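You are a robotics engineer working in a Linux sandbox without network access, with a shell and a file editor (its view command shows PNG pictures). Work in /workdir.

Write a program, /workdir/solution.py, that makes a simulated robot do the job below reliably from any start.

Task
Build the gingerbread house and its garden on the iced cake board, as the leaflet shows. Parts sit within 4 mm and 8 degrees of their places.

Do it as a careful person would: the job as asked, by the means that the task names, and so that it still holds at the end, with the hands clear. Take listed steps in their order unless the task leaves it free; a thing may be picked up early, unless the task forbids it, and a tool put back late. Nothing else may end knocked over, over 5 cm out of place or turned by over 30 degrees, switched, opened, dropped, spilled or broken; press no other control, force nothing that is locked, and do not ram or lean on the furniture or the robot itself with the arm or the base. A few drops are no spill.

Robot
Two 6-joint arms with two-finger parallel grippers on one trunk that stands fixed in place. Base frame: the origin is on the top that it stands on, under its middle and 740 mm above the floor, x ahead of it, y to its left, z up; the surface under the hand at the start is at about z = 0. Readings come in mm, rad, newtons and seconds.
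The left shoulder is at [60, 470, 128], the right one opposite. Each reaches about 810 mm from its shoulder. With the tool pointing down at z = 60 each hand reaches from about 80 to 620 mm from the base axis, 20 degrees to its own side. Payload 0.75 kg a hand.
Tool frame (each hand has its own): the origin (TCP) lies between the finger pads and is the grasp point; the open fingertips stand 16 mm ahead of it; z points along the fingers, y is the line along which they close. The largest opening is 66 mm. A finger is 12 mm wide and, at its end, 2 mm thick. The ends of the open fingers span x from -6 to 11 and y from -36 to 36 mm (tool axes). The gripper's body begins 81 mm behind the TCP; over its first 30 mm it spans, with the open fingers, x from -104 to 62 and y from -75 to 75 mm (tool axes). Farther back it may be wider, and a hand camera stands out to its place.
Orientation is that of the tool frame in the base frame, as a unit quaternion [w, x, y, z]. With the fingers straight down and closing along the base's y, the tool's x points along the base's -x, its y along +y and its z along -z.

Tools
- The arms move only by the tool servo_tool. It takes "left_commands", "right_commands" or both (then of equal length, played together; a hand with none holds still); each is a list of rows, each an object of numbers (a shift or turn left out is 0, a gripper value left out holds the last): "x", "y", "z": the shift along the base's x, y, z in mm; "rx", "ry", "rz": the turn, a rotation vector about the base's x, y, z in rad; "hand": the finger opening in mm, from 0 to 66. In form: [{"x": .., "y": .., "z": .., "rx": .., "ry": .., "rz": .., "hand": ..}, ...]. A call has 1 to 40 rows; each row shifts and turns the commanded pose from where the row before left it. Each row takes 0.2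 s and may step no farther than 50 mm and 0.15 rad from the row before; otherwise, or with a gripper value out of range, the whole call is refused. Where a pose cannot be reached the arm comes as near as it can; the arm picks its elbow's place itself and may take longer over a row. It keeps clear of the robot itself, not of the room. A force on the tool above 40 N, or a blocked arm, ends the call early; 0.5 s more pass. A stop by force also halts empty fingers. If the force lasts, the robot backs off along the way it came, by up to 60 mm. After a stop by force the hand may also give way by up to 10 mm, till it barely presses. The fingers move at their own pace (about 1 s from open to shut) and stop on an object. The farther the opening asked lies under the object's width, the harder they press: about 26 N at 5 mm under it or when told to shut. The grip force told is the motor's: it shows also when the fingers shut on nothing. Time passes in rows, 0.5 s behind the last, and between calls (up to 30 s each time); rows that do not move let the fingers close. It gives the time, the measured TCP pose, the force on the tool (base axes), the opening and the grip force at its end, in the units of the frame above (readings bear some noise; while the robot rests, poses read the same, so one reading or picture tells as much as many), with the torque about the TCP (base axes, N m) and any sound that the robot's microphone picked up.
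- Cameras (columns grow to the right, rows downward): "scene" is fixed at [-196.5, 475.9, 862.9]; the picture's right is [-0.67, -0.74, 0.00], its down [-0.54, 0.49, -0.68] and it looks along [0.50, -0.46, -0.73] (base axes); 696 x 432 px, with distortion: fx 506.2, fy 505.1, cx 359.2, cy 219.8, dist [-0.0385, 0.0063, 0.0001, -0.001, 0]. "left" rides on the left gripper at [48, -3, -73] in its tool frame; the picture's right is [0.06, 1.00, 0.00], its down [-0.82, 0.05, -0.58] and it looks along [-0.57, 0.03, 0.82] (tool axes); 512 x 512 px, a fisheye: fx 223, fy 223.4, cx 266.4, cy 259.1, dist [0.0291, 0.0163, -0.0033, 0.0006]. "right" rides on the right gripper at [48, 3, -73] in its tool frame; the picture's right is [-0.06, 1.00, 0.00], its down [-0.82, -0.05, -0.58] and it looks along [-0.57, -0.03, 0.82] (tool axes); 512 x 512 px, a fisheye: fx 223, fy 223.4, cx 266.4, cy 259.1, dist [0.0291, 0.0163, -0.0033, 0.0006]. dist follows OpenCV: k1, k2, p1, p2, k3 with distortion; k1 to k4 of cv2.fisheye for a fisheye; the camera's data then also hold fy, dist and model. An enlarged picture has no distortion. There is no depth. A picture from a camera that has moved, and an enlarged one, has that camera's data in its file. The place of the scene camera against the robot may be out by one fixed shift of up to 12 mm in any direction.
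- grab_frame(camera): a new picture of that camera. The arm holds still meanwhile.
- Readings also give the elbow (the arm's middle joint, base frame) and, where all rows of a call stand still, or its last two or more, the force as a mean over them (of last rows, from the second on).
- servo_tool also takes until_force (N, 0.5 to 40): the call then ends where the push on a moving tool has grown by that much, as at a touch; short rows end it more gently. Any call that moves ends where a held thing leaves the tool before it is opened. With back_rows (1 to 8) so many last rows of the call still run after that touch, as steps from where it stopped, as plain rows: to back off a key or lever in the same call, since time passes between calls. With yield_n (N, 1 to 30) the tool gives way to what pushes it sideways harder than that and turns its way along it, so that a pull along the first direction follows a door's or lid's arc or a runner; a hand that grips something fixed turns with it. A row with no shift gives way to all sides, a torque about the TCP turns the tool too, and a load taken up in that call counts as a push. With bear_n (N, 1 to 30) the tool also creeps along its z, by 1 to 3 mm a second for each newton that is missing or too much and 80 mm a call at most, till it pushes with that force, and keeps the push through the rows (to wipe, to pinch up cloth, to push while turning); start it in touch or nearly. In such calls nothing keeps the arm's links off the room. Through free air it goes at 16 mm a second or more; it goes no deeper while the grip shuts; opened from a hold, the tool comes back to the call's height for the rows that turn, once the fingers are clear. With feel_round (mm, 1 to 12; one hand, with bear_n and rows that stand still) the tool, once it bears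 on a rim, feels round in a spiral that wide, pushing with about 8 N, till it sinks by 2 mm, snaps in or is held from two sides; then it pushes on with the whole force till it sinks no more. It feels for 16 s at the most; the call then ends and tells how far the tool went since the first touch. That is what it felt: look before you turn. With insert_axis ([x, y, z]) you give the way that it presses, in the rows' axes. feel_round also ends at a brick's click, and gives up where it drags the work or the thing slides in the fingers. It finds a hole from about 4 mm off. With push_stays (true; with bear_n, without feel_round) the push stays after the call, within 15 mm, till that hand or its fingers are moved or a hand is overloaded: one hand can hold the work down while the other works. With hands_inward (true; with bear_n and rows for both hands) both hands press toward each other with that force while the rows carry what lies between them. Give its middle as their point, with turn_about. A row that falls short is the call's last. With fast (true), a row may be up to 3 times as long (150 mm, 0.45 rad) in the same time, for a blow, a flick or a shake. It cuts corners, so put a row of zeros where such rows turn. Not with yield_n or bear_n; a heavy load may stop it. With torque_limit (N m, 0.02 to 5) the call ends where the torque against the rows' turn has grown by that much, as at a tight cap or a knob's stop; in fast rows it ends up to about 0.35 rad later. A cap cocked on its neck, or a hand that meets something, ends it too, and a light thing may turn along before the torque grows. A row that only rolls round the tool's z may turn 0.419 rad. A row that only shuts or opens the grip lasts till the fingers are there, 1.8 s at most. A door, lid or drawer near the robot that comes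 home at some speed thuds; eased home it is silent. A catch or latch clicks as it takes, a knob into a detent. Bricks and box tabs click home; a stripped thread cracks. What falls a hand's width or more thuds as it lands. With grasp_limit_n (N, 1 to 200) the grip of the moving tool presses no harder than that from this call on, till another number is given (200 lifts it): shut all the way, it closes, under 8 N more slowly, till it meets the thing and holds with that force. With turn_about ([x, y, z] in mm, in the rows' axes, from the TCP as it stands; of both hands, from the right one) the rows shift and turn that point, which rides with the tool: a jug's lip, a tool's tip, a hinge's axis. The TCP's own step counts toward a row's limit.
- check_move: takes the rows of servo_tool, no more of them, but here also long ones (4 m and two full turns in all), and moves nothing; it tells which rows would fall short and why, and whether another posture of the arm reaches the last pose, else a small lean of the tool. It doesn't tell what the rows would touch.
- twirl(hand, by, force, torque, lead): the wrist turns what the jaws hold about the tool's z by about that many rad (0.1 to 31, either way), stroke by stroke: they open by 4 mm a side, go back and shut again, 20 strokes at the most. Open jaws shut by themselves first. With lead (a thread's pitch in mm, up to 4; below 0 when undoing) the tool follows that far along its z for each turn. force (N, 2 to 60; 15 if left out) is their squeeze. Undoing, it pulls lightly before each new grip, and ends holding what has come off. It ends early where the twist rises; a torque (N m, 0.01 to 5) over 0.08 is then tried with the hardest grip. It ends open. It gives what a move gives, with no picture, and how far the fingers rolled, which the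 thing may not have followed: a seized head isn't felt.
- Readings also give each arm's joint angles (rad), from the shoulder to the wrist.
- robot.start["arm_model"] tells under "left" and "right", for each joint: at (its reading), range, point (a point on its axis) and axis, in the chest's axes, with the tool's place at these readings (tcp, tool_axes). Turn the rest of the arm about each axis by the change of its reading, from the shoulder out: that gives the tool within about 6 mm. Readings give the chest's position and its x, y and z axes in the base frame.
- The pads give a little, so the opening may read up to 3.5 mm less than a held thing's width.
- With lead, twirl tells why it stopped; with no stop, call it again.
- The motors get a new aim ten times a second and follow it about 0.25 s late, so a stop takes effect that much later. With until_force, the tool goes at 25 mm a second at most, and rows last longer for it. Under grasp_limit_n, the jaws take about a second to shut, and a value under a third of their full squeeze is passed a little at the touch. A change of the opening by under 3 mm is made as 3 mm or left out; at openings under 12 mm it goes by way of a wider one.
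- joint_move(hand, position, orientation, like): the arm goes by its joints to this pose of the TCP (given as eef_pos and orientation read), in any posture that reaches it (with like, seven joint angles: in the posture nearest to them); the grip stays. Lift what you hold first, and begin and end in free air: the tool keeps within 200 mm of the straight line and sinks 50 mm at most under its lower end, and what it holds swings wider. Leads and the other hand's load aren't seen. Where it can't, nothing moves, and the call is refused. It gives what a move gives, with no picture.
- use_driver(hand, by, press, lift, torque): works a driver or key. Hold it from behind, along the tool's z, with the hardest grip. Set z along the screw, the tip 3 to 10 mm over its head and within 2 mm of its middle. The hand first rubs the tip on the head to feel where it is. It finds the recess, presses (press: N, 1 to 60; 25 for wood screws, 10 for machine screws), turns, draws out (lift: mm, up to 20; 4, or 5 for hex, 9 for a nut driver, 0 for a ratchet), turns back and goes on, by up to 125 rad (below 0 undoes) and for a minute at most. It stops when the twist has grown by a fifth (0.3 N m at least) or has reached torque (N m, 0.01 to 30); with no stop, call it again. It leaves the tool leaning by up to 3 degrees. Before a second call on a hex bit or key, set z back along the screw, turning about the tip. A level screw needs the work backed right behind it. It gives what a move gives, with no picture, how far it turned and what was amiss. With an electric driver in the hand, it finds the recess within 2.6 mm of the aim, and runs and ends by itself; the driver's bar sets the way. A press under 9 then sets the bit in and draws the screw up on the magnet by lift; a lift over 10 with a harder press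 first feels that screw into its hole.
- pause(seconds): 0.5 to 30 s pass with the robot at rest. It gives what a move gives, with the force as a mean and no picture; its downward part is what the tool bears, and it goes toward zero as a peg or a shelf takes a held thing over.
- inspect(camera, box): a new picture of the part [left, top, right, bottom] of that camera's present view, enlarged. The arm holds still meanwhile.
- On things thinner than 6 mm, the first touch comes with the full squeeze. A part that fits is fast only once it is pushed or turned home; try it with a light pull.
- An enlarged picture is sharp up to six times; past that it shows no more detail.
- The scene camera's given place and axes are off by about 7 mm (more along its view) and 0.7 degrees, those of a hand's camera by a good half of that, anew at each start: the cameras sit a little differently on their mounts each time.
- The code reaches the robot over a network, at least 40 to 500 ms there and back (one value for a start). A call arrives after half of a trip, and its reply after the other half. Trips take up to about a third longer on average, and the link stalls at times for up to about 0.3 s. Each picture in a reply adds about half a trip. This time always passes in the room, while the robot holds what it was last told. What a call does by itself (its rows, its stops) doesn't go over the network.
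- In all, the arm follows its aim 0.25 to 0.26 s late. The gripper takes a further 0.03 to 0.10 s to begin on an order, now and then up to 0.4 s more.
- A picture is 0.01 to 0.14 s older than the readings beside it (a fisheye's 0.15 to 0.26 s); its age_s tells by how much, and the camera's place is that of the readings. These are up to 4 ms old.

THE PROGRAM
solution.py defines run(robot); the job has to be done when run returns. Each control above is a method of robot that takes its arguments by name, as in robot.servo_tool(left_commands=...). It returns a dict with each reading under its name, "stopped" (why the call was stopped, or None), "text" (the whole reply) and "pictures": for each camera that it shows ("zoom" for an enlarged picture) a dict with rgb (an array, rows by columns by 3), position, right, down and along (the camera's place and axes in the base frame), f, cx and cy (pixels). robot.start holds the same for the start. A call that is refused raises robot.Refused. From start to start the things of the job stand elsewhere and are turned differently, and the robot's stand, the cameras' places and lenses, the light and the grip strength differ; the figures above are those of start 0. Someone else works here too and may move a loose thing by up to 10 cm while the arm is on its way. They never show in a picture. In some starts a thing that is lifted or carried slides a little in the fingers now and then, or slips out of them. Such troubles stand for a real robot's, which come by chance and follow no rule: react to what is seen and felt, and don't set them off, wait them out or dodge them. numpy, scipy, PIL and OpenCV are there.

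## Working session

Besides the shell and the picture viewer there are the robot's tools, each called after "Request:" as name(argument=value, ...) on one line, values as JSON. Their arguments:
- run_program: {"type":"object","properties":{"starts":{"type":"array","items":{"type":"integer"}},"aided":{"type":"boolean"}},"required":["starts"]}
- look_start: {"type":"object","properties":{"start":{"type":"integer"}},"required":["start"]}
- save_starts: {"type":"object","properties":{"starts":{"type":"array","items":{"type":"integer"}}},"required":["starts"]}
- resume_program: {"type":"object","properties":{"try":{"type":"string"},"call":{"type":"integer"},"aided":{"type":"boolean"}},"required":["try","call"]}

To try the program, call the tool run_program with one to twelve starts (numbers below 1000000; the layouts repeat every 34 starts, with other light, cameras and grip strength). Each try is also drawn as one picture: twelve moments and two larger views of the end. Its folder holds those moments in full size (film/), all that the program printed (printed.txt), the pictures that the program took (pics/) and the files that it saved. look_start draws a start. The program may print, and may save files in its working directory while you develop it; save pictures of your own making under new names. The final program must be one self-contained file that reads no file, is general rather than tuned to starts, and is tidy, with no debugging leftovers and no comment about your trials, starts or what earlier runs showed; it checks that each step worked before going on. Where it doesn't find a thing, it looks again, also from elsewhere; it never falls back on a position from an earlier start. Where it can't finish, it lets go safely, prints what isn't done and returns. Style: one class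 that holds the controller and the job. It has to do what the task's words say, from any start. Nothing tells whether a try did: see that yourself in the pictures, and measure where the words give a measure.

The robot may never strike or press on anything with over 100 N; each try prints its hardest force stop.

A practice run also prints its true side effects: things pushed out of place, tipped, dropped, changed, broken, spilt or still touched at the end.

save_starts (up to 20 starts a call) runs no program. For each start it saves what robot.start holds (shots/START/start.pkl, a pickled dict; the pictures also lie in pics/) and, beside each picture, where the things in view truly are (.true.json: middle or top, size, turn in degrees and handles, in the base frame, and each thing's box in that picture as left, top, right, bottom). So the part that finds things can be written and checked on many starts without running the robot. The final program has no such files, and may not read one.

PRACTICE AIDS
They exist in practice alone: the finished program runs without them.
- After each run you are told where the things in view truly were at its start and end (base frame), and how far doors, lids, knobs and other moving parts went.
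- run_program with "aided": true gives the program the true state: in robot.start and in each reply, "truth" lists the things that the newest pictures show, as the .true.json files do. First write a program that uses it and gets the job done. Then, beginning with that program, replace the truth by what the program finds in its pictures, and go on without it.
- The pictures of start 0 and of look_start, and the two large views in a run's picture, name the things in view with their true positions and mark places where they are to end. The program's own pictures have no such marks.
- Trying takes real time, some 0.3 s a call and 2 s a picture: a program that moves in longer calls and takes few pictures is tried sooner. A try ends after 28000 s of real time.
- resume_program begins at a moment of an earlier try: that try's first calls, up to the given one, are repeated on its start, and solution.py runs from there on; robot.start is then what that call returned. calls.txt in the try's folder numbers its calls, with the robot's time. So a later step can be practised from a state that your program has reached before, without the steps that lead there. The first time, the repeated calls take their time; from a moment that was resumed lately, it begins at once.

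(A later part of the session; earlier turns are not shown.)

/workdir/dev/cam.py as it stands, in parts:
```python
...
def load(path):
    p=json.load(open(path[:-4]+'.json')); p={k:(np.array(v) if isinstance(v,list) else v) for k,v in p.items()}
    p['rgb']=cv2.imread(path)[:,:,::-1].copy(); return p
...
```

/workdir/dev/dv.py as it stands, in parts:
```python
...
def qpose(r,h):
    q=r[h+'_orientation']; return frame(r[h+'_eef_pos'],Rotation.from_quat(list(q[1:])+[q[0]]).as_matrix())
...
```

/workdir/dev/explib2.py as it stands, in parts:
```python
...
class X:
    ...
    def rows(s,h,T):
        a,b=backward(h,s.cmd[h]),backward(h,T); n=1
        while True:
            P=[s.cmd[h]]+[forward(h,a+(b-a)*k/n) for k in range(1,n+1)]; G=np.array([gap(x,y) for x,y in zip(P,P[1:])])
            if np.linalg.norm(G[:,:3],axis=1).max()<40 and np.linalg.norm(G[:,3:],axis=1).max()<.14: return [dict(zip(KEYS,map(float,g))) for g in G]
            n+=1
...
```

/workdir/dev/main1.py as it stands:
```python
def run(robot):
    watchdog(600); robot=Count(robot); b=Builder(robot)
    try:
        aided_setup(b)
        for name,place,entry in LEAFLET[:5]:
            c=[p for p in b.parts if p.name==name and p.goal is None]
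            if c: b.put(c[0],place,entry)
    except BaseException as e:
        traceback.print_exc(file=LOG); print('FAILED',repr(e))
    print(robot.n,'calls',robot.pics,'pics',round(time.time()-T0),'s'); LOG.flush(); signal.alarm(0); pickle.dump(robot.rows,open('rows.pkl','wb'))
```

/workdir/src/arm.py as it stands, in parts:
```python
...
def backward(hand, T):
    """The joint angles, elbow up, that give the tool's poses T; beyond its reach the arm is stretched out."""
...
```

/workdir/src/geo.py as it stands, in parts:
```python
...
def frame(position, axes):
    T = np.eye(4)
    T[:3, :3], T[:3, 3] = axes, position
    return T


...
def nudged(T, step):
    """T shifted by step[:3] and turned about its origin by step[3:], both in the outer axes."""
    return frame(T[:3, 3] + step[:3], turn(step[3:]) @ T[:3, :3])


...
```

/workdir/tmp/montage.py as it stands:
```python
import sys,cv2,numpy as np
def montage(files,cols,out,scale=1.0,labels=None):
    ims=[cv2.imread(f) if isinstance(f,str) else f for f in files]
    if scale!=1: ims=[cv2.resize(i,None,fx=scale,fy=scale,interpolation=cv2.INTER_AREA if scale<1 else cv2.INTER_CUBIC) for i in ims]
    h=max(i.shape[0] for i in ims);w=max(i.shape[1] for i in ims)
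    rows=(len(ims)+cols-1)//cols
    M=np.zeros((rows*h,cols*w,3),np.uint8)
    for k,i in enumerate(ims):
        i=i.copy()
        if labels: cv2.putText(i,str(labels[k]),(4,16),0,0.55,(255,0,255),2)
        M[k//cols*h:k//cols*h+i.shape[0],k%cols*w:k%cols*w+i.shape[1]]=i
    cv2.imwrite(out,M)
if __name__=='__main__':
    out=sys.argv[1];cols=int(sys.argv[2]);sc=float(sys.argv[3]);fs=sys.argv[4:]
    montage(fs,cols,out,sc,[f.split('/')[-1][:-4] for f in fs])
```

```bash
cd /workdir && cat runs/011_start2/log.txt | grep -v ' way ' | sed -n '14,150p' | cut -c1-170
```

```text
[30 61s] tint [0.99 0.98 0.94]
[32 64s]   see r board q0.89 ['498/505 0.25'] moved [-0.2 -0.1  0.1] [-0.  -0.  -0.1]
[34 67s]   see r finger q0.52 ['61/120 0.05'] moved [0.4 1.3 1.4] [-0.   0.   0.2]
[34 67s]   see r finger q0.48 ['58/113 0.17'] moved [ 0.6  0.5 -1.3] [ 0.1 -0.1  0.2]
[37 73s]   see r board q0.88 ['450/462 0.37'] moved [-0.1  0.   0. ] [-0. -0. -0.]
[39 78s]   see r board q0.81 ['301/321 0.35'] moved [-0.1  0.2 -0.1] [ 0. -0. -0.]
[42 85s]   see r board q0.93 ['604/619 0.21'] moved [0.1 0.  0. ] [-0.  0.  0.]
[44 87s]   see r finger q0.55 ['62/113 0.08'] moved [ 0.1 -0.   0. ] [-0.  0. -0.]
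[44 87s]   see r finger q0.16 [] moved [0. 0. 0.] [0. 0. 0.]
[48 97s]   see r board q0.82 ['335/358 0.42'] moved [ 0.1  0.3 -0. ] [-0. -0. -0.]
[51 107s]   see r board q0.91 ['442/455 0.24'] moved [-0.4 -0.1  0. ] [-0.  0. -0.]
[52 112s] left [ 0.35 -0.23  0.18  0.39 -1.55  2.23  0.01  0.09  0.2   0.11] [ 2.2   2.53 -5.68 -0.23 -0.02 -0.26]
[52 112s] right [-1.09 -0.13 -0.06  1.44  1.23 -0.48 -0.01 -0.    0.15  0.2 ] [-1.91 -4.04 -0.63  0.33  0.21  0.29]
[52 112s] ROUTE window gable [('left', array([ 0.,  0., 92.]), array([ 0.,  0., -1.]))] 8.659478839190271e-05
[55 117s]   see l window gable q0.87 ['168/172 0.17'] moved [ 3.9 -2.8  1.4] [-0.1  0.1 -0.6]
[56 119s] settle [-2.29  0.26 -0.35] [ 0.12 -0.19  0.36  0.02  0.11 -0.08]
[57 121s] settle [-0.05 -0.48 -0.82] [ 0.07  0.09  0.04 -0.03 -0.1   0.2 ]
[58 121s]   see l window gable q0.83 ['177/183 0.47'] moved [-0.1  0.1  0.1] [ 0.1 -0.   0. ]
[59 123s] settle [0.42 0.83 0.63] [-0.14 -0.23  0.23  0.03 -0.27 -0.23]
[60 124s] settle [-0.03  0.25 -0.37] [ 0.    0.02  0.05 -0.06 -0.01 -0.23]
[62 128s] grasped 5.6 7.0 [-0.31 -0.19 -0.31] [ 0.07 -0.   -0.23]
[68 156s]   see l board q0.95 ['223/259 0.29'] moved [-0.1 -0.  -0. ] [-0.  0.  0.]
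[68 157s]   see r board q0.98 ['274/275 0.31'] moved [ 0.1 -0.2  0.1] [-0. -0.  0.]
[68 157s]   see lr window gable q0.83 ['143/154 0.32', '363/370 0.16'] moved [-0.3  0.2 -0.5] [0.  0.1 0.1]
[69 160s] settle [ 0.77 -0.09 -0.13] [-0.07  0.21 -0.29 -0.04  0.23  0.29]
[70 163s] settle [ 0.29 -0.72  0.35] [-0.2   0.13 -0.26  0.28  0.12 -0.13]
[71 166s] settle [0.08 0.45 0.55] [-0.02  0.05 -0.17 -0.02  0.27  0.03]
[72 168s] settle [-0.19  0.5  -0.6 ] [-0.06  0.01  0.1   0.09 -0.02 -0.11]
[73 171s] settle [-0.61 -0.45 -0.34] [ 0.18 -0.1   0.24 -0.15 -0.29  0.17]
[75 172s]   see l board q0.93 ['236/261 0.30'] moved [-0. -0. -0.] [-0.  0. -0.]
[75 172s]   see r board q0.98 ['234/235 0.45'] moved [-0.  0.  0.] [-0. -0. -0.]
[75 172s]   see lr window gable q0.80 ['158/166 0.35', '387/397 0.13'] moved [ 0.1  0.1 -0.2] [-0.1 -0.  -0. ]
[75 172s] hover [-0.2  -1.27 13.88] [-0.15 -0.34  0.06]
[76 175s] settle [0.46 0.96 0.31] [-0.1  -0.1   0.11  0.01  0.07  0.01]
[77 178s] settle [-0.14 -1.42  0.01] [ 0.1  -0.15  0.25 -0.08 -0.49 -0.08]
[78 181s] settle [0.25 0.45 0.78] [-0.14 -0.09 -0.01  0.14  0.11 -0.04]
[79 183s] settle [-0.35 -0.14  0.29] [ 0.01  0.06 -0.15  0.04  0.16  0.06]
[80 186s] settle [ 0.12  0.19 -0.5 ] [-0.09  0.16 -0.15  0.1   0.16 -0.05]
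[81 188s] down 10.2 [ 0.61 -0.25 11.02] [0.13 0.15 0.06]
[82 190s] down 6.2 [0.87 0.2  6.65] [ 0.12 -0.01 -0.02]
[83 192s] down 2.2 [0.96 0.08 3.17] [ 0.12 -0.01 -0.01]
[84 194s] down -1.8 [0.85 0.16 0.29] [ 0.12 -0.   -0.01]
[85 195s] down -2.0 [0.94 0.25 0.3 ] [ 0.11  0.   -0.01]
[89 199s]   see l board q0.89 ['284/296 0.29'] moved [-0.1 -0.1  0. ] [0. 0. 0.]
[89 199s]   see r board q0.97 ['239/240 0.21'] moved [ 0.1  0.1 -0. ] [0. 0. 0.]
[89 200s]   see lr window gable q0.88 ['149/154 0.35', '330/346 0.13'] moved [-0.9 -1.1 -0.1] [-0.1 -0.  -0.1]
[89 200s] PLACED window gable attempt 0 q 0.88 miss 0.63 mm 0.16 deg
[89 200s] ROUTE doorway gable [('left', array([ 0.,  0., 92.]), array([ 0.,  0., -1.]))] 4.968057630927447e-05
[94 214s]   see l doorway gable q0.81 ['178/181 0.15'] moved [ 4.7 -3.4  1.3] [-0.  -0.  -0.5]
[95 216s] settle [-0.52 -0.79  1.47] [-0.08 -0.3   0.1   0.39 -0.03 -0.3 ]
[96 218s] settle [-0.45 -0.45  0.68] [ 0.11 -0.09 -0.02 -0.06  0.12  0.09]
[97 218s]   see l doorway gable q0.84 ['180/183 0.58'] moved [-0.   0.1  0.2] [ 0.1 -0.   0. ]
[98 220s] settle [-0.08  0.67  0.22] [-0.07  0.09 -0.16 -0.06  0.29  0.12]
[99 221s] settle [ 0.3  -0.29  0.26] [-0.07 -0.06  0.04  0.2  -0.14 -0.37]
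[101 225s] grasped 5.6 7.0 [-0.4   0.34 -0.04] [-0.22 -0.14 -0.22]
[108 255s]   see l board q0.94 ['359/417 0.48'] moved [-0.  0. -0.] [-0.  0.  0.]
[108 255s]   see r board q0.97 ['394/402 0.24'] moved [ 0. -0.  0.] [-0. -0.  0.]
[108 255s]   see lr doorway gable q0.82 ['159/169 0.54', '351/401 0.18'] moved [-0.6  0.  -0.3] [-0.   0.2  0. ]
[109 259s] settle [-1.74 -0.93  0.97] [ 0.09  0.14 -0.42  0.21  0.39 -0.18]
[110 261s] settle [ 0.09 -1.5   0.2 ] [ 0.08  0.26 -0.47 -0.04  0.16  0.07]
[111 264s] settle [ 0.16  0.04 -0.49] [ 0.12  0.04  0.03 -0.24 -0.05  0.29]
[113 265s]   see l board q0.96 ['307/362 0.45'] moved [-0.  0. -0.] [-0.  0.  0.]
[113 266s]   see r board q0.97 ['364/377 0.29'] moved [ 0. -0.  0.] [-0. -0.  0.]
[113 266s]   see lr doorway gable q0.81 ['160/172 0.50', '367/407 0.18'] moved [ 0.  -0.1 -0. ] [-0.1 -0.1 -0. ]
[113 266s] hover [ 0.42 -1.07 13.96] [ 0.16 -0.35  0.12]
[114 269s] settle [-0.51 -0.11  0.26] [ 0.14 -0.04  0.03 -0.14  0.01  0.25]
[115 271s] settle [-0.31 -0.43  0.68] [ 0.03  0.1  -0.29  0.04  0.24  0.04]
[116 274s] settle [-0.11  0.08 -2.47] [-0.17 -0.01  0.5   0.28 -0.52 -0.1 ]
[117 276s] settle [ 1.64 -0.01  1.44] [-0.15  0.05 -0.35 -0.05  0.25 -0.21]
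[118 279s] settle [-0.21  0.04 -0.26] [ 0.16 -0.02  0.09 -0.23 -0.07  0.2 ]
[119 281s] down 10.4 [ 0.31 -0.03 10.67] [-0.03 -0.26  0.02]
[120 283s] down 6.4 [0.51 0.35 8.09] [-0.04 -0.25  0.02]
[121 285s] down 2.4 [0.5  0.54 4.41] [-0.06 -0.24  0.03]
[122 287s] down -1.6 [0.72 0.27 0.84] [-0.15 -0.3   0.03]
[123 288s] down -2.0 [0.71 0.36 0.34] [-0.16 -0.3   0.03]
[127 293s]   see l board q0.93 ['293/353 0.41'] moved [ 0.  -0.1  0. ] [-0.  0.  0.]
[127 293s]   see r board q0.94 ['364/375 0.28'] moved [ 0.  0. -0.] [-0. -0.  0.]
[127 293s]   see lr doorway gable q0.84 ['179/188 0.12', '331/397 0.15'] moved [-0.4 -1.3  0.3] [ 0.2  0.3 -0.1]
[127 293s] PLACED doorway gable attempt 0 q 0.84 miss 0.84 mm 0.18 deg
[127 294s] ROUTE wall [('left', array([ 0.,  0., 46.]), array([ 0.,  0., -1.]))] 1.326550244402821
[133 308s]   see l wall q0.80 ['126/133 0.10'] moved [ 4.8 -2.4  1.7] [ 0.4 -0.2 -0.4]
[134 310s] settle [0.38 0.42 3.42] [-0.17 -0.61 -0.01  0.12  0.1  -0.01]
[135 311s] settle [-0.09 -0.06  0.4 ] [-0.05  0.04 -0.13  0.12  0.23 -0.22]
[136 312s]   see l wall q0.76 ['135/151 0.27'] moved [-0.   0.6  0.8] [ 0.6 -0.1 -0. ]
[137 314s] settle [-0.67  0.02  0.8 ] [ 0.04 -0.36  0.27 -0.01 -0.19  0.14]
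[138 315s] settle [0.68 0.13 0.12] [-0.1   0.12 -0.17  0.07  0.08  0.03]
[139 317s] settle [-0.29  0.75 -0.05] [-0.15 -0.06  0.08  0.06  0.   -0.19]
[140 318s] settle [ 0.59 -0.03 -0.11] [ 0.14  0.19 -0.19 -0.28  0.12  0.34]
[142 321s] grasped 5.6 7.0 [-0.22 -0.26  0.35] [0.27 0.04 0.07]
[147 343s]   see l board q0.91 ['265/270 0.31'] moved [ 0.  0. -0.] [-0.  0. -0.]
[147 343s]   see r board q0.95 ['293/303 0.36'] moved [0.2 0.  0. ] [-0. -0.  0.]
[147 343s]   see lr doorway gable q0.62 ['27/35 0.10', '198/233 0.18'] moved [-0. -0.  0.] [ 0. -0. -0.]
[147 343s]   see lr window gable q0.88 ['68/80 0.15', '112/117 0.14'] moved [ 0.  -0.   0.1] [0.  0.1 0. ]
[147 344s]   see lr wall q0.80 ['110/129 0.40', '127/152 0.20'] moved [ 0.7  0.5 -1.1] [ 0.6 -0.9 -0. ]
[148 347s] settle [ 0.4   0.49 -0.55] [ 0.08  0.11 -0.05 -0.23  0.1   0.23]
[149 350s] settle [ 0.23  0.02 -0.82] [ 0.07  0.11 -0.   -0.16 -0.03  0.21]
[151 351s]   see l board q0.93 ['266/275 0.31'] moved [-0.  0.  0.] [ 0. -0.  0.]
[151 351s]   see r board q0.95 ['295/305 0.35'] moved [0. 0. 0.] [-0. -0.  0.]
[151 352s]   see lr doorway gable q0.58 ['20/28 0.11', '204/235 0.17'] moved [-0.  0.  0.] [0. 0. 0.]
[151 352s]   see lr window gable q0.91 ['80/80 0.14', '106/110 0.15'] moved [ 0. -0.  0.] [ 0. -0.  0.]
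[151 352s]   see lr wall q0.74 ['116/132 0.35', '114/152 0.20'] moved [-0.  0.  0.] [ 0.1 -0.   0. ]
[151 352s] hover [ 0.47 -0.53 73.54] [ 0.17 -0.22  0.16]
[152 356s] settle [ 0.39 -0.11 -2.4 ] [ 0.04  0.27  0.07 -0.14 -0.19  0.27]
[153 358s] settle [0.11 0.21 0.36] [-0.08  0.12 -0.23  0.12  0.28 -0.35]
[154 360s] down 71.4 [ 0.13  0.59 71.99] [ 0.11  0.21 -0.25]
[155 362s] down 67.4 [ 0.05  0.45 69.43] [ 0.    0.23 -0.24]
[156 364s] down 63.4 [ 0.28  0.69 66.17] [-0.11  0.13 -0.24]
[158 365s]   see l board q0.89 ['262/272 0.26'] moved [ 0.  0. -0.] [ 0. -0. -0.]
[158 365s]   see r board q0.96 ['296/306 0.40'] moved [ 0. -0. -0.] [-0. -0.  0.]
[158 365s]   see lr doorway gable q0.59 ['19/24 0.11', '196/233 0.18'] moved [-0. -0.  0.] [0. 0. 0.]
[158 366s]   see lr window gable q0.88 ['83/83 0.13', '101/104 0.17'] moved [-0. -0.  0.] [0. 0. 0.]
[158 366s]   see lr wall q0.71 ['120/132 0.36', '101/138 0.27'] moved [-0.  -0.1 -0. ] [ 0.1 -0.  -0. ]
[160 371s] settle [-0.21  0.63 -3.29] [ 0.06  0.18  0.37 -0.09 -0.35 -0.18]
[161 374s] settle [-0.31 -0.23  2.08] [-0.11 -0.02 -0.35  0.28  0.39 -0.15]
[162 377s] settle [ 0.05  0.33 -0.33] [ 0.05  0.03  0.02 -0.11  0.02  0.16]
[164 378s]   see l board q0.90 ['270/274 0.25'] moved [ 0.  0. -0.] [-0. -0. -0.]
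[164 378s]   see r board q0.96 ['286/299 0.35'] moved [0. 0. 0.] [-0. -0.  0.]
[164 379s]   see lr doorway gable q0.62 ['18/26 0.12', '197/233 0.15'] moved [-0.1 -0.   0. ] [ 0.  0. -0.]
[164 379s]   see lr window gable q0.90 ['78/78 0.16', '106/110 0.12'] moved [ 0.1 -0.   0.2] [ 0.  -0.   0.1]
[164 379s]   see lr wall q0.75 ['120/133 0.48', '117/154 0.22'] moved [ 0.  -0.   0.1] [ 0.  -0.1 -0. ]
[164 379s] hover [ 0.3   0.06 74.33] [ 0.01 -0.31  0.08]
[165 382s] down 70.3 [ 0.45 -0.1  72.13] [-0.14 -0.28  0.08]
[166 384s] down 66.3 [ 0.49 -0.14 68.87] [-0.25 -0.26  0.09]
[168 385s]   see l board q0.91 ['264/275 0.26'] moved [0. 0. 0.] [ 0. -0. -0.]
[168 385s]   see r board q0.97 ['293/304 0.38'] moved [0. 0. 0.] [-0. -0.  0.]
[168 385s]   see lr doorway gable q0.61 ['22/27 0.09', '198/229 0.16'] moved [-0. -0.  0.] [-0.  0. -0.]
[168 385s]   see lr window gable q0.83 ['64/85 1.30', '96/100 0.26'] moved [ 0. -0. -0.] [-0.  0.  0.]
[168 386s]   see lr wall q0.70 ['117/132 0.37', '106/143 0.23'] moved [-0.1 -0.1  0.1] [ 0. -0.  0.]
[170 391s] settle [-0.33 -0.43  1.26] [ 0.07 -0.12 -0.06  0.    0.02  0.15]
[171 394s] settle [1.03 0.   1.27] [-0.06 -0.13 -0.04 -0.1  -0.02  0.04]
[172 397s] settle [ 0.45 -0.15  1.69] [-0.05 -0.12 -0.15  0.01  0.12  0.04]
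[173 399s] settle [-0.14 -0.4   0.42] [-0.05 -0.11  0.1   0.17 -0.17 -0.  ]
[174 402s] settle [0.21 0.16 0.3 ] [-0.01 -0.04  0.01 -0.03  0.01 -0.27]
[176 404s]   see l board q0.93 ['262/274 0.29'] moved [0. 0. 0.] [ 0. -0. -0.]
[176 404s]   see r board q0.98 ['293/308 0.36'] moved [ 0. -0.  0.] [-0. -0.  0.]
[176 404s]   see lr doorway gable q0.62 ['19/26 0.11', '202/236 0.17'] moved [-0.  -0.   0.1] [-0.   0.  -0.1]
[176 404s]   see lr window gable q0.88 ['71/83 0.09', '108/112 0.13'] moved [-0.2  0.1  0.2] [ 0.1  0.8 -0. ]
```

```bash
cd /workdir
cat > dev/lags.py <<'E'
from dv import *
from job import friction_lag
def series(run,h):
    R=pickle.load(open(f'/workdir/runs/{run}/rows.pkl','rb')); cmd=None; S=[]
    for i,(n,k,r) in enumerate(R):
        if n=='joint_move' and k['hand']==h:
            q=k['orientation']; cmd=frame(k['position'],Rotation.from_quat(list(q[1:])+[q[0]]).as_matrix())
        if n=='servo_tool' and h+'_commands' in k:
            path=[]
            for row in k[h+'_commands']: cmd=nudged(cmd,np.array([row.get(a,0) for a in ('x','y','z','rx','ry','rz')],float)); path.append(backward(h,cmd))
            S.append(Record(i=i+1,path=np.degrees(path),qc=np.degrees(path[-1]),qm=np.degrees(backward(h,qpose(r,h))),qj=np.degrees(np.delete(r[h+'_joint angles'],2)),F=np.array(r[h+'_ft_force']),t=r['clock'],r=r))
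    return S
if __name__=='__main__':
    S=series(sys.argv[1],sys.argv[2]); p=S[0]
    for s in S:
        if int(sys.argv[3])<=s.i<=int(sys.argv[4]): print(s.i,len(s.path),'dq',(s.qm-p.qm).round(2),'lag',(s.qm-s.qc).round(2),s.F,round(s.t-p.t,1))
        p=s
E
cd dev; python3 lags.py 011_start2 left 69 85;  python3 lags.py 011_start2 left 114 123; python3 lags.py 011_start2 left 148 218 | cut -c1-150 | head -32
```

```text
69 10 dq [ 0.04  1.15  0.17 -0.06 -0.4   0.22] lag [ 0.27  0.4  -0.11  0.03  0.34  0.08] [-0.2 -4.7  4.1] 11.4
70 10 dq [-0.13 -0.08  0.05  0.31 -0.12 -0.42] lag [ 0.1   0.46 -0.29  0.32  0.39 -0.13] [ 0.1 -2.4  5.3] 2.6
71 10 dq [ 0.18 -0.09  0.1  -0.31  0.14  0.15] lag [ 0.14  0.47 -0.38  0.22  0.63 -0.07] [ 0.9 -4.3  6. ] 2.6
72 10 dq [-0.04 -0.04  0.29  0.1  -0.3  -0.14] lag [ 0.08  0.47 -0.23  0.32  0.53 -0.19] [ 0.2 -3.9  4.6] 2.6
73 10 dq [ 0.24 -0.12  0.15 -0.25 -0.28  0.28] lag [ 0.28  0.36 -0.02  0.14  0.24  0.02] [ 0.7 -3.8  4.5] 2.6
76 10 dq [-0.31  0.05 -0.23  0.25  0.44 -0.19] lag [ 0.13  0.29  0.02  0.2   0.39 -0.02] [ 0.5 -4.   5.4] 3.4
77 10 dq [ 0.2  -0.05  0.15 -0.1  -0.56 -0.1 ] lag [ 0.26  0.17  0.23  0.12 -0.11 -0.11] [-0.2 -3.7  4.5] 2.6
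78 10 dq [-0.24  0.06 -0.24  0.2   0.59  0.05] lag [ 0.1   0.13  0.15  0.27  0.14 -0.12] [ 0.1 -3.7  4.3] 2.6
79 10 dq [ 0.15  0.15 -0.14 -0.1   0.04  0.09] lag [ 0.15  0.22  0.    0.28  0.27 -0.05] [-0.2 -3.7  6.1] 2.7
80 10 dq [-0.1   0.09  0.01  0.05 -0.   -0.11] lag [ 0.06  0.36 -0.11  0.36  0.38 -0.12] [-0.7 -3.   5.4] 2.6
81 5 dq [-0.05  0.22  0.27 -0.   -0.49 -0.04] lag [-0.05  0.53 -0.56  0.44  0.78 -0.2 ] [ 0.7 -3.8  5.2] 1.6
82 5 dq [ 0.05  0.04  0.79 -0.16 -0.88 -0.  ] lag [ 0.    0.41 -0.31  0.29  0.59 -0.2 ] [ 0.6 -2.2  5.4] 1.6
83 5 dq [-0.01  0.17  0.41 -0.   -0.58 -0.  ] lag [-0.01  0.42 -0.41  0.29  0.69 -0.2 ] [ 0.1 -3.   5.6] 1.6
84 5 dq [ 0.01  0.1   0.41 -0.   -0.51  0.01] lag [ 0.    0.34 -0.52  0.3   0.87 -0.19] [ 0.4 -3.2 11. ] 1.6
85 3 dq [-0.02 -0.01  0.02 -0.   -0.01 -0.02] lag [-0.02  0.32 -0.52  0.3   0.9  -0.2 ] [ 0.9 -3.3 11.1] 1.2
114 10 dq [-0.05 -0.11  0.01  0.22  0.03 -0.07] lag [ 0.26  0.47 -0.42 -0.28  0.64  0.42] [ 1.  -5.   5.4] 3.5
115 10 dq [-0.1   0.16 -0.34  0.14  0.25 -0.19] lag [ 0.24  0.59 -0.71  0.04  0.88  0.08] [ 1.5 -3.4  5.5] 2.6
116 10 dq [-0.18 -0.09  0.77  0.22 -0.74 -0.12] lag [ 0.07  0.55 -0.13  0.31  0.29 -0.02] [ 2.1 -6.5  5.1] 2.6
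117 10 dq [ 0.03  0.07 -0.87 -0.36  0.79 -0.1 ] lag [-0.03  0.6  -0.63  0.18  0.69 -0.21] [ 2.2 -3.9  5.8] 2.6
118 10 dq [ 0.32 -0.06  0.43 -0.21 -0.3   0.43] lag [ 0.17  0.56 -0.43 -0.04  0.55  0.06] [ 1.4 -5.4  5.6] 2.6
119 5 dq [-0.03  0.03  0.69 -0.04 -0.82 -0.02] lag [ 0.24  0.46 -0.31 -0.22  0.41  0.16] [ 0.9 -3.7  5.1] 1.6
120 5 dq [-0.04  0.01  0.49 -0.   -0.5  -0.03] lag [ 0.19  0.34 -0.4  -0.2   0.6   0.11] [ 1.7 -4.9  5.4] 1.6
121 5 dq [-0.01  0.07  0.6  -0.   -0.67 -0.  ] lag [ 0.17  0.28 -0.36 -0.18  0.61  0.1 ] [ 1.2 -4.   5.3] 1.6
122 5 dq [ 0.01  0.06  0.59 -0.04 -0.76  0.02] lag [ 0.17  0.21 -0.31 -0.2   0.53  0.11] [ 1.7 -3.4  5. ] 1.6
123 3 dq [-0.  -0.   0.1 -0.  -0.1 -0. ] lag [ 0.16  0.18 -0.26 -0.19  0.5   0.1 ] [ 1.3 -3.6  8.7] 1.2
148 10 dq [-0.55  1.19  0.16  0.93 -0.13 -0.34] lag [ 0.25  0.37 -0.51 -0.35  0.85  0.45] [ 0.7 -4.6  5.2] 12.1
149 10 dq [ 0.02 -0.    0.06  0.05 -0.16  0.01] lag [ 0.3   0.45 -0.5  -0.44  0.78  0.59] [ 1.5 -5.1  3.9] 2.5
152 10 dq [-0.05  0.06  0.18  0.1  -0.19  0.04] lag [ 0.32  0.68 -0.43 -0.53  0.6   0.8 ] [ 1.8 -6.   4.5] 3.8
153 10 dq [-0.11 -0.15 -0.3   0.25  0.45 -0.6 ] lag [ 0.22  0.72 -0.68 -0.37  0.94  0.37] [ 1.5 -5.4  6. ] 2.6
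154 4 dq [-0.02  0.06  0.57  0.   -0.63 -0.03] lag [ 0.13  0.73 -0.8  -0.27  1.17  0.1 ] [ 1.7 -5.9  5.1] 1.5
155 5 dq [-0.01  0.03  0.46  0.05 -0.59 -0.03] lag [ 0.11  0.62 -0.91 -0.21  1.3   0.07] [ 1.8 -4.   5.4] 1.6
156 5 dq [-0.   -0.03  0.68 -0.05 -0.81 -0.01] lag [ 0.1   0.44 -0.78 -0.25  1.21  0.06] [ 1.1 -3.4  4.8] 1.6
159 7 dq [-0.02  0.1  -1.89  0.09  2.35  0.  ] lag [ 0.14  2.43  0.14 -0.16  0.58  0.09] [-0.3  1.2 -7.8] 3.2
160 9 dq [ 0.2  -0.13  0.82 -0.35 -1.01  0.23] lag [ 0.31  0.86 -0.24 -0.49  0.51  0.3 ] [ 2.3 -9.2  4.2] 2.4
161 10 dq [-0.14 -0.2  -0.73  0.36  0.72  0.05] lag [ 0.18  0.79 -0.71 -0.18  1.    0.2 ] [ 0.7 -4.1  2.8] 2.6
162 10 dq [ 0.17  0.06  0.38 -0.41 -0.38  0.33] lag [ 0.26  0.82 -0.58 -0.38  0.91  0.4 ] [ 0.8 -6.4  4.9] 2.6
165 5 dq [-0.03 -0.05  0.57 -0.   -0.78 -0.04] lag [ 0.33  0.6  -0.61 -0.56  0.89  0.56] [ 1.3 -5.7  4.6] 2.8
166 5 dq [-0.02  0.05  0.57  0.05 -0.72 -0.04] lag [ 0.29  0.5  -0.6  -0.51  0.89  0.52] [ 0.8 -4.5  4.4] 1.6
169 6 dq [-0.05 -0.02 -1.76  0.25  2.29 -0.05] lag [ 0.29  2.05  0.06 -0.27  0.67  0.47] [-2.3  3.3 -7.9] 2.9
170 9 dq [ 0.06 -0.05  0.46 -0.1  -0.71  0.06] lag [ 0.32  0.7  -0.65 -0.35  0.92  0.51] [ 2.1 -5.   4.4] 2.4
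171 10 dq [-0.12 -0.02  0.02 -0.11 -0.06 -0.1 ] lag [ 0.24  0.6  -0.67 -0.45  0.89  0.5 ] [ 2.  -3.1  4.1] 2.7
172 10 dq [ 0.02  0.02 -0.11  0.1   0.14  0.01] lag [ 0.21  0.52 -0.81 -0.41  1.02  0.53] [ 1.2 -4.4  5.2] 2.6
173 10 dq [ 0.    0.    0.25  0.16 -0.3  -0.03] lag [ 0.17  0.44 -0.67 -0.24  0.82  0.52] [ 0.8 -4.4  5.4] 2.6
174 10 dq [ 0.06  0.07 -0.09 -0.21  0.17 -0.25] lag [ 0.18  0.44 -0.69 -0.33  0.87  0.25] [ 1.3 -4.   4.8] 2.5
177 4 dq [ 0.   -0.03  0.99  0.   -0.96  0.1 ] lag [ 0.23  0.29 -0.28 -0.38  0.54  0.27] [ 1.3 -1.8  5.3] 2.6
178 5 dq [-0.02  0.05  0.37  0.   -0.67 -0.03] lag [ 0.2   0.18 -0.47 -0.37  0.59  0.24] [ 1.6 -2.3  4.9] 1.6
179 5 dq [-0.    0.12  0.53 -0.05 -0.54 -0.  ] lag [ 0.19  0.14 -0.48 -0.42  0.76  0.24] [ 1.8 -3.2  5.5] 1.6
180 5 dq [-0.04  0.22  0.5   0.11 -0.67 -0.07] lag [ 0.14  0.19 -0.52 -0.31  0.79  0.17] [-1.2 -1.5  5.9] 1.6
181 5 dq [ 0.02  0.17  0.67  0.   -0.83  0.12] lag [ 0.14  0.19 -0.37 -0.31  0.66  0.3 ] [ 1.2 -3.7  6.1] 1.6
182 5 dq [-0.03  0.2   0.33  0.   -0.54 -0.03] lag [ 0.11  0.21 -0.54 -0.31  0.82  0.27] [ 1.7 -3.8  4.9] 1.6
183 5 dq [ 0.   -0.02  0.66 -0.05 -0.79  0.  ] lag [ 0.11 -0.01 -0.38 -0.36  0.72  0.28] [ 1.4 -2.8  5.3] 1.7
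184 5 dq [-0.01  0.23  0.45  0.05 -0.53 -0.04] lag [ 0.09  0.02 -0.41 -0.3   0.88  0.25] [ 1.6 -3.7  5.1] 1.5
185 5 dq [-0.03  0.19  0.47 -0.05 -0.82 -0.15] lag [ 0.05  0.01 -0.41 -0.35  0.75  0.11] [ 1.4 -3.7  5.3] 1.7
186 5 dq [ 0.03  0.26  0.5   0.01 -0.75  0.13] lag [ 0.08  0.05 -0.38 -0.35  0.68  0.26] [ 2.  -3.8  5.2] 1.6
187 5 dq [-0.02  0.22  0.26  0.   -0.47 -0.15] lag [ 0.05  0.05 -0.58 -0.35  0.88  0.12] [ 0.4 -3.   4.9] 1.6
190 18 dq [ 0.53 -1.42 -6.19 -0.73  8.27  0.99] lag [-0.01  2.43 -0.08 -0.26  0.76  0.38] [-0.4  0.9 -8.7] 5.1
191 10 dq [-0.13 -0.12  0.28  0.41 -0.46 -0.19] lag [ 0.26  0.57 -0.99 -0.33  1.18  0.56] [ 0.6 -5.4  5.5] 2.6
```

```bash
cd /workdir && python3 tmp/montage.py tmp/a.png 3 1 runs/011_start2/v0055l.jpg runs/011_start2/v0074l.jpg runs/011_start2/v0075r.jpg runs/011_start2/v0157l.jpg runs/011_start2/v0158r.jpg runs/011_start2/v0044r.jpg
```

```text
[ WARN:0@0.011] global loadsave.cpp:275 findDecoder imread_('runs/011_start2/v0074l.jpg'): can't open/read file: check file path/integrity
[ WARN:0@0.012] global loadsave.cpp:275 findDecoder imread_('runs/011_start2/v0157l.jpg'): can't open/read file: check file path/integrity
Traceback (most recent call last):
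  File "/workdir/tmp/montage.py", line 15, in <module>
    montage(fs,cols,out,sc,[f.split('/')[-1][:-4] for f in fs])
    ~~~~~~~^^^^^^^^^^^^^^^^^^^^^^^^^^^^^^^^^^^^^^^^^^^^^^^^^^^^
  File "/workdir/tmp/montage.py", line 5, in montage
    h=max(i.shape[0] for i in ims);w=max(i.shape[1] for i in ims)
  File "/workdir/tmp/montage.py", line 5, in <genexpr>
    h=max(i.shape[0] for i in ims);w=max(i.shape[1] for i in ims)
          ^^^^^^^
AttributeError: 'NoneType' object has no attribute 'shape'
```

View /workdir/tmp/a.png

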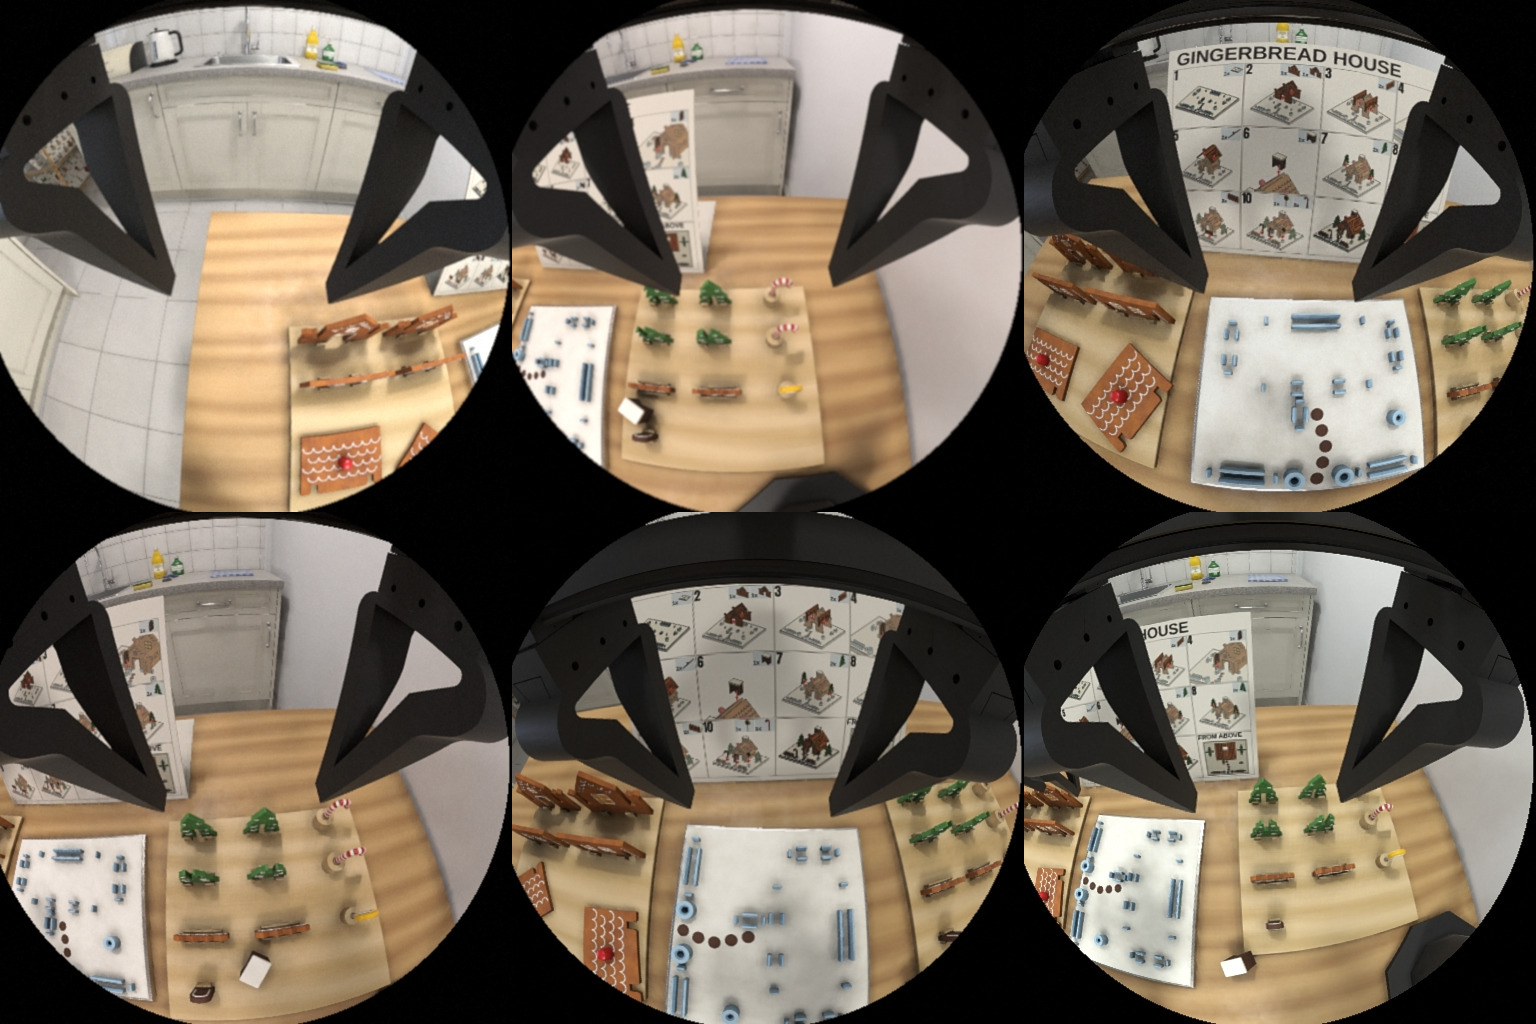

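```bash
cd /workdir; ls; wc -l src/*.py dev/*.py; cat dev/mk.sh
```

```text
dev
pics
runs
shots
solution.py
src
start0
tmp
    70 src/arm.py
   225 src/geo.py
   406 src/job.py
   155 src/kit.py
   250 src/plan.py
   178 src/vision.py
   141 src/world.py
    26 dev/boardfit.py
    25 dev/boardfit2.py
    40 dev/cam.py
    53 dev/devjob.py
    66 dev/dv.py
    43 dev/ekf1.py
    30 dev/exp_fric.py
    26 dev/exp_two.py
    38 dev/explib.py
    35 dev/explib2.py
    32 dev/fake.py
    22 dev/fingerfit.py
    16 dev/fric1.py
    18 dev/fric2.py
    28 dev/kin0.py
    31 dev/kin1.py
    31 dev/kin2.py
    35 dev/kin3.py
     6 dev/kin4.py
    54 dev/kitfit.py
    32 dev/kitp.py
    17 dev/lags.py
    11 dev/logwrap.py
    10 dev/main1.py
    40 dev/plantest.py
    25 dev/rect.py
    14 dev/t.py
   247 dev/vision_old.py
  2476 total
#!/bin/bash
# mk.sh files... -> solution.py
cd /workdir; cat src/geo.py src/vision.py src/arm.py src/world.py src/kit.py src/plan.py $(ls src/find.py 2>/dev/null) src/job.py "$@" | grep -v -E '^from (geo|vision|arm|kit|find|plan|world|job) import' > solution.py
```

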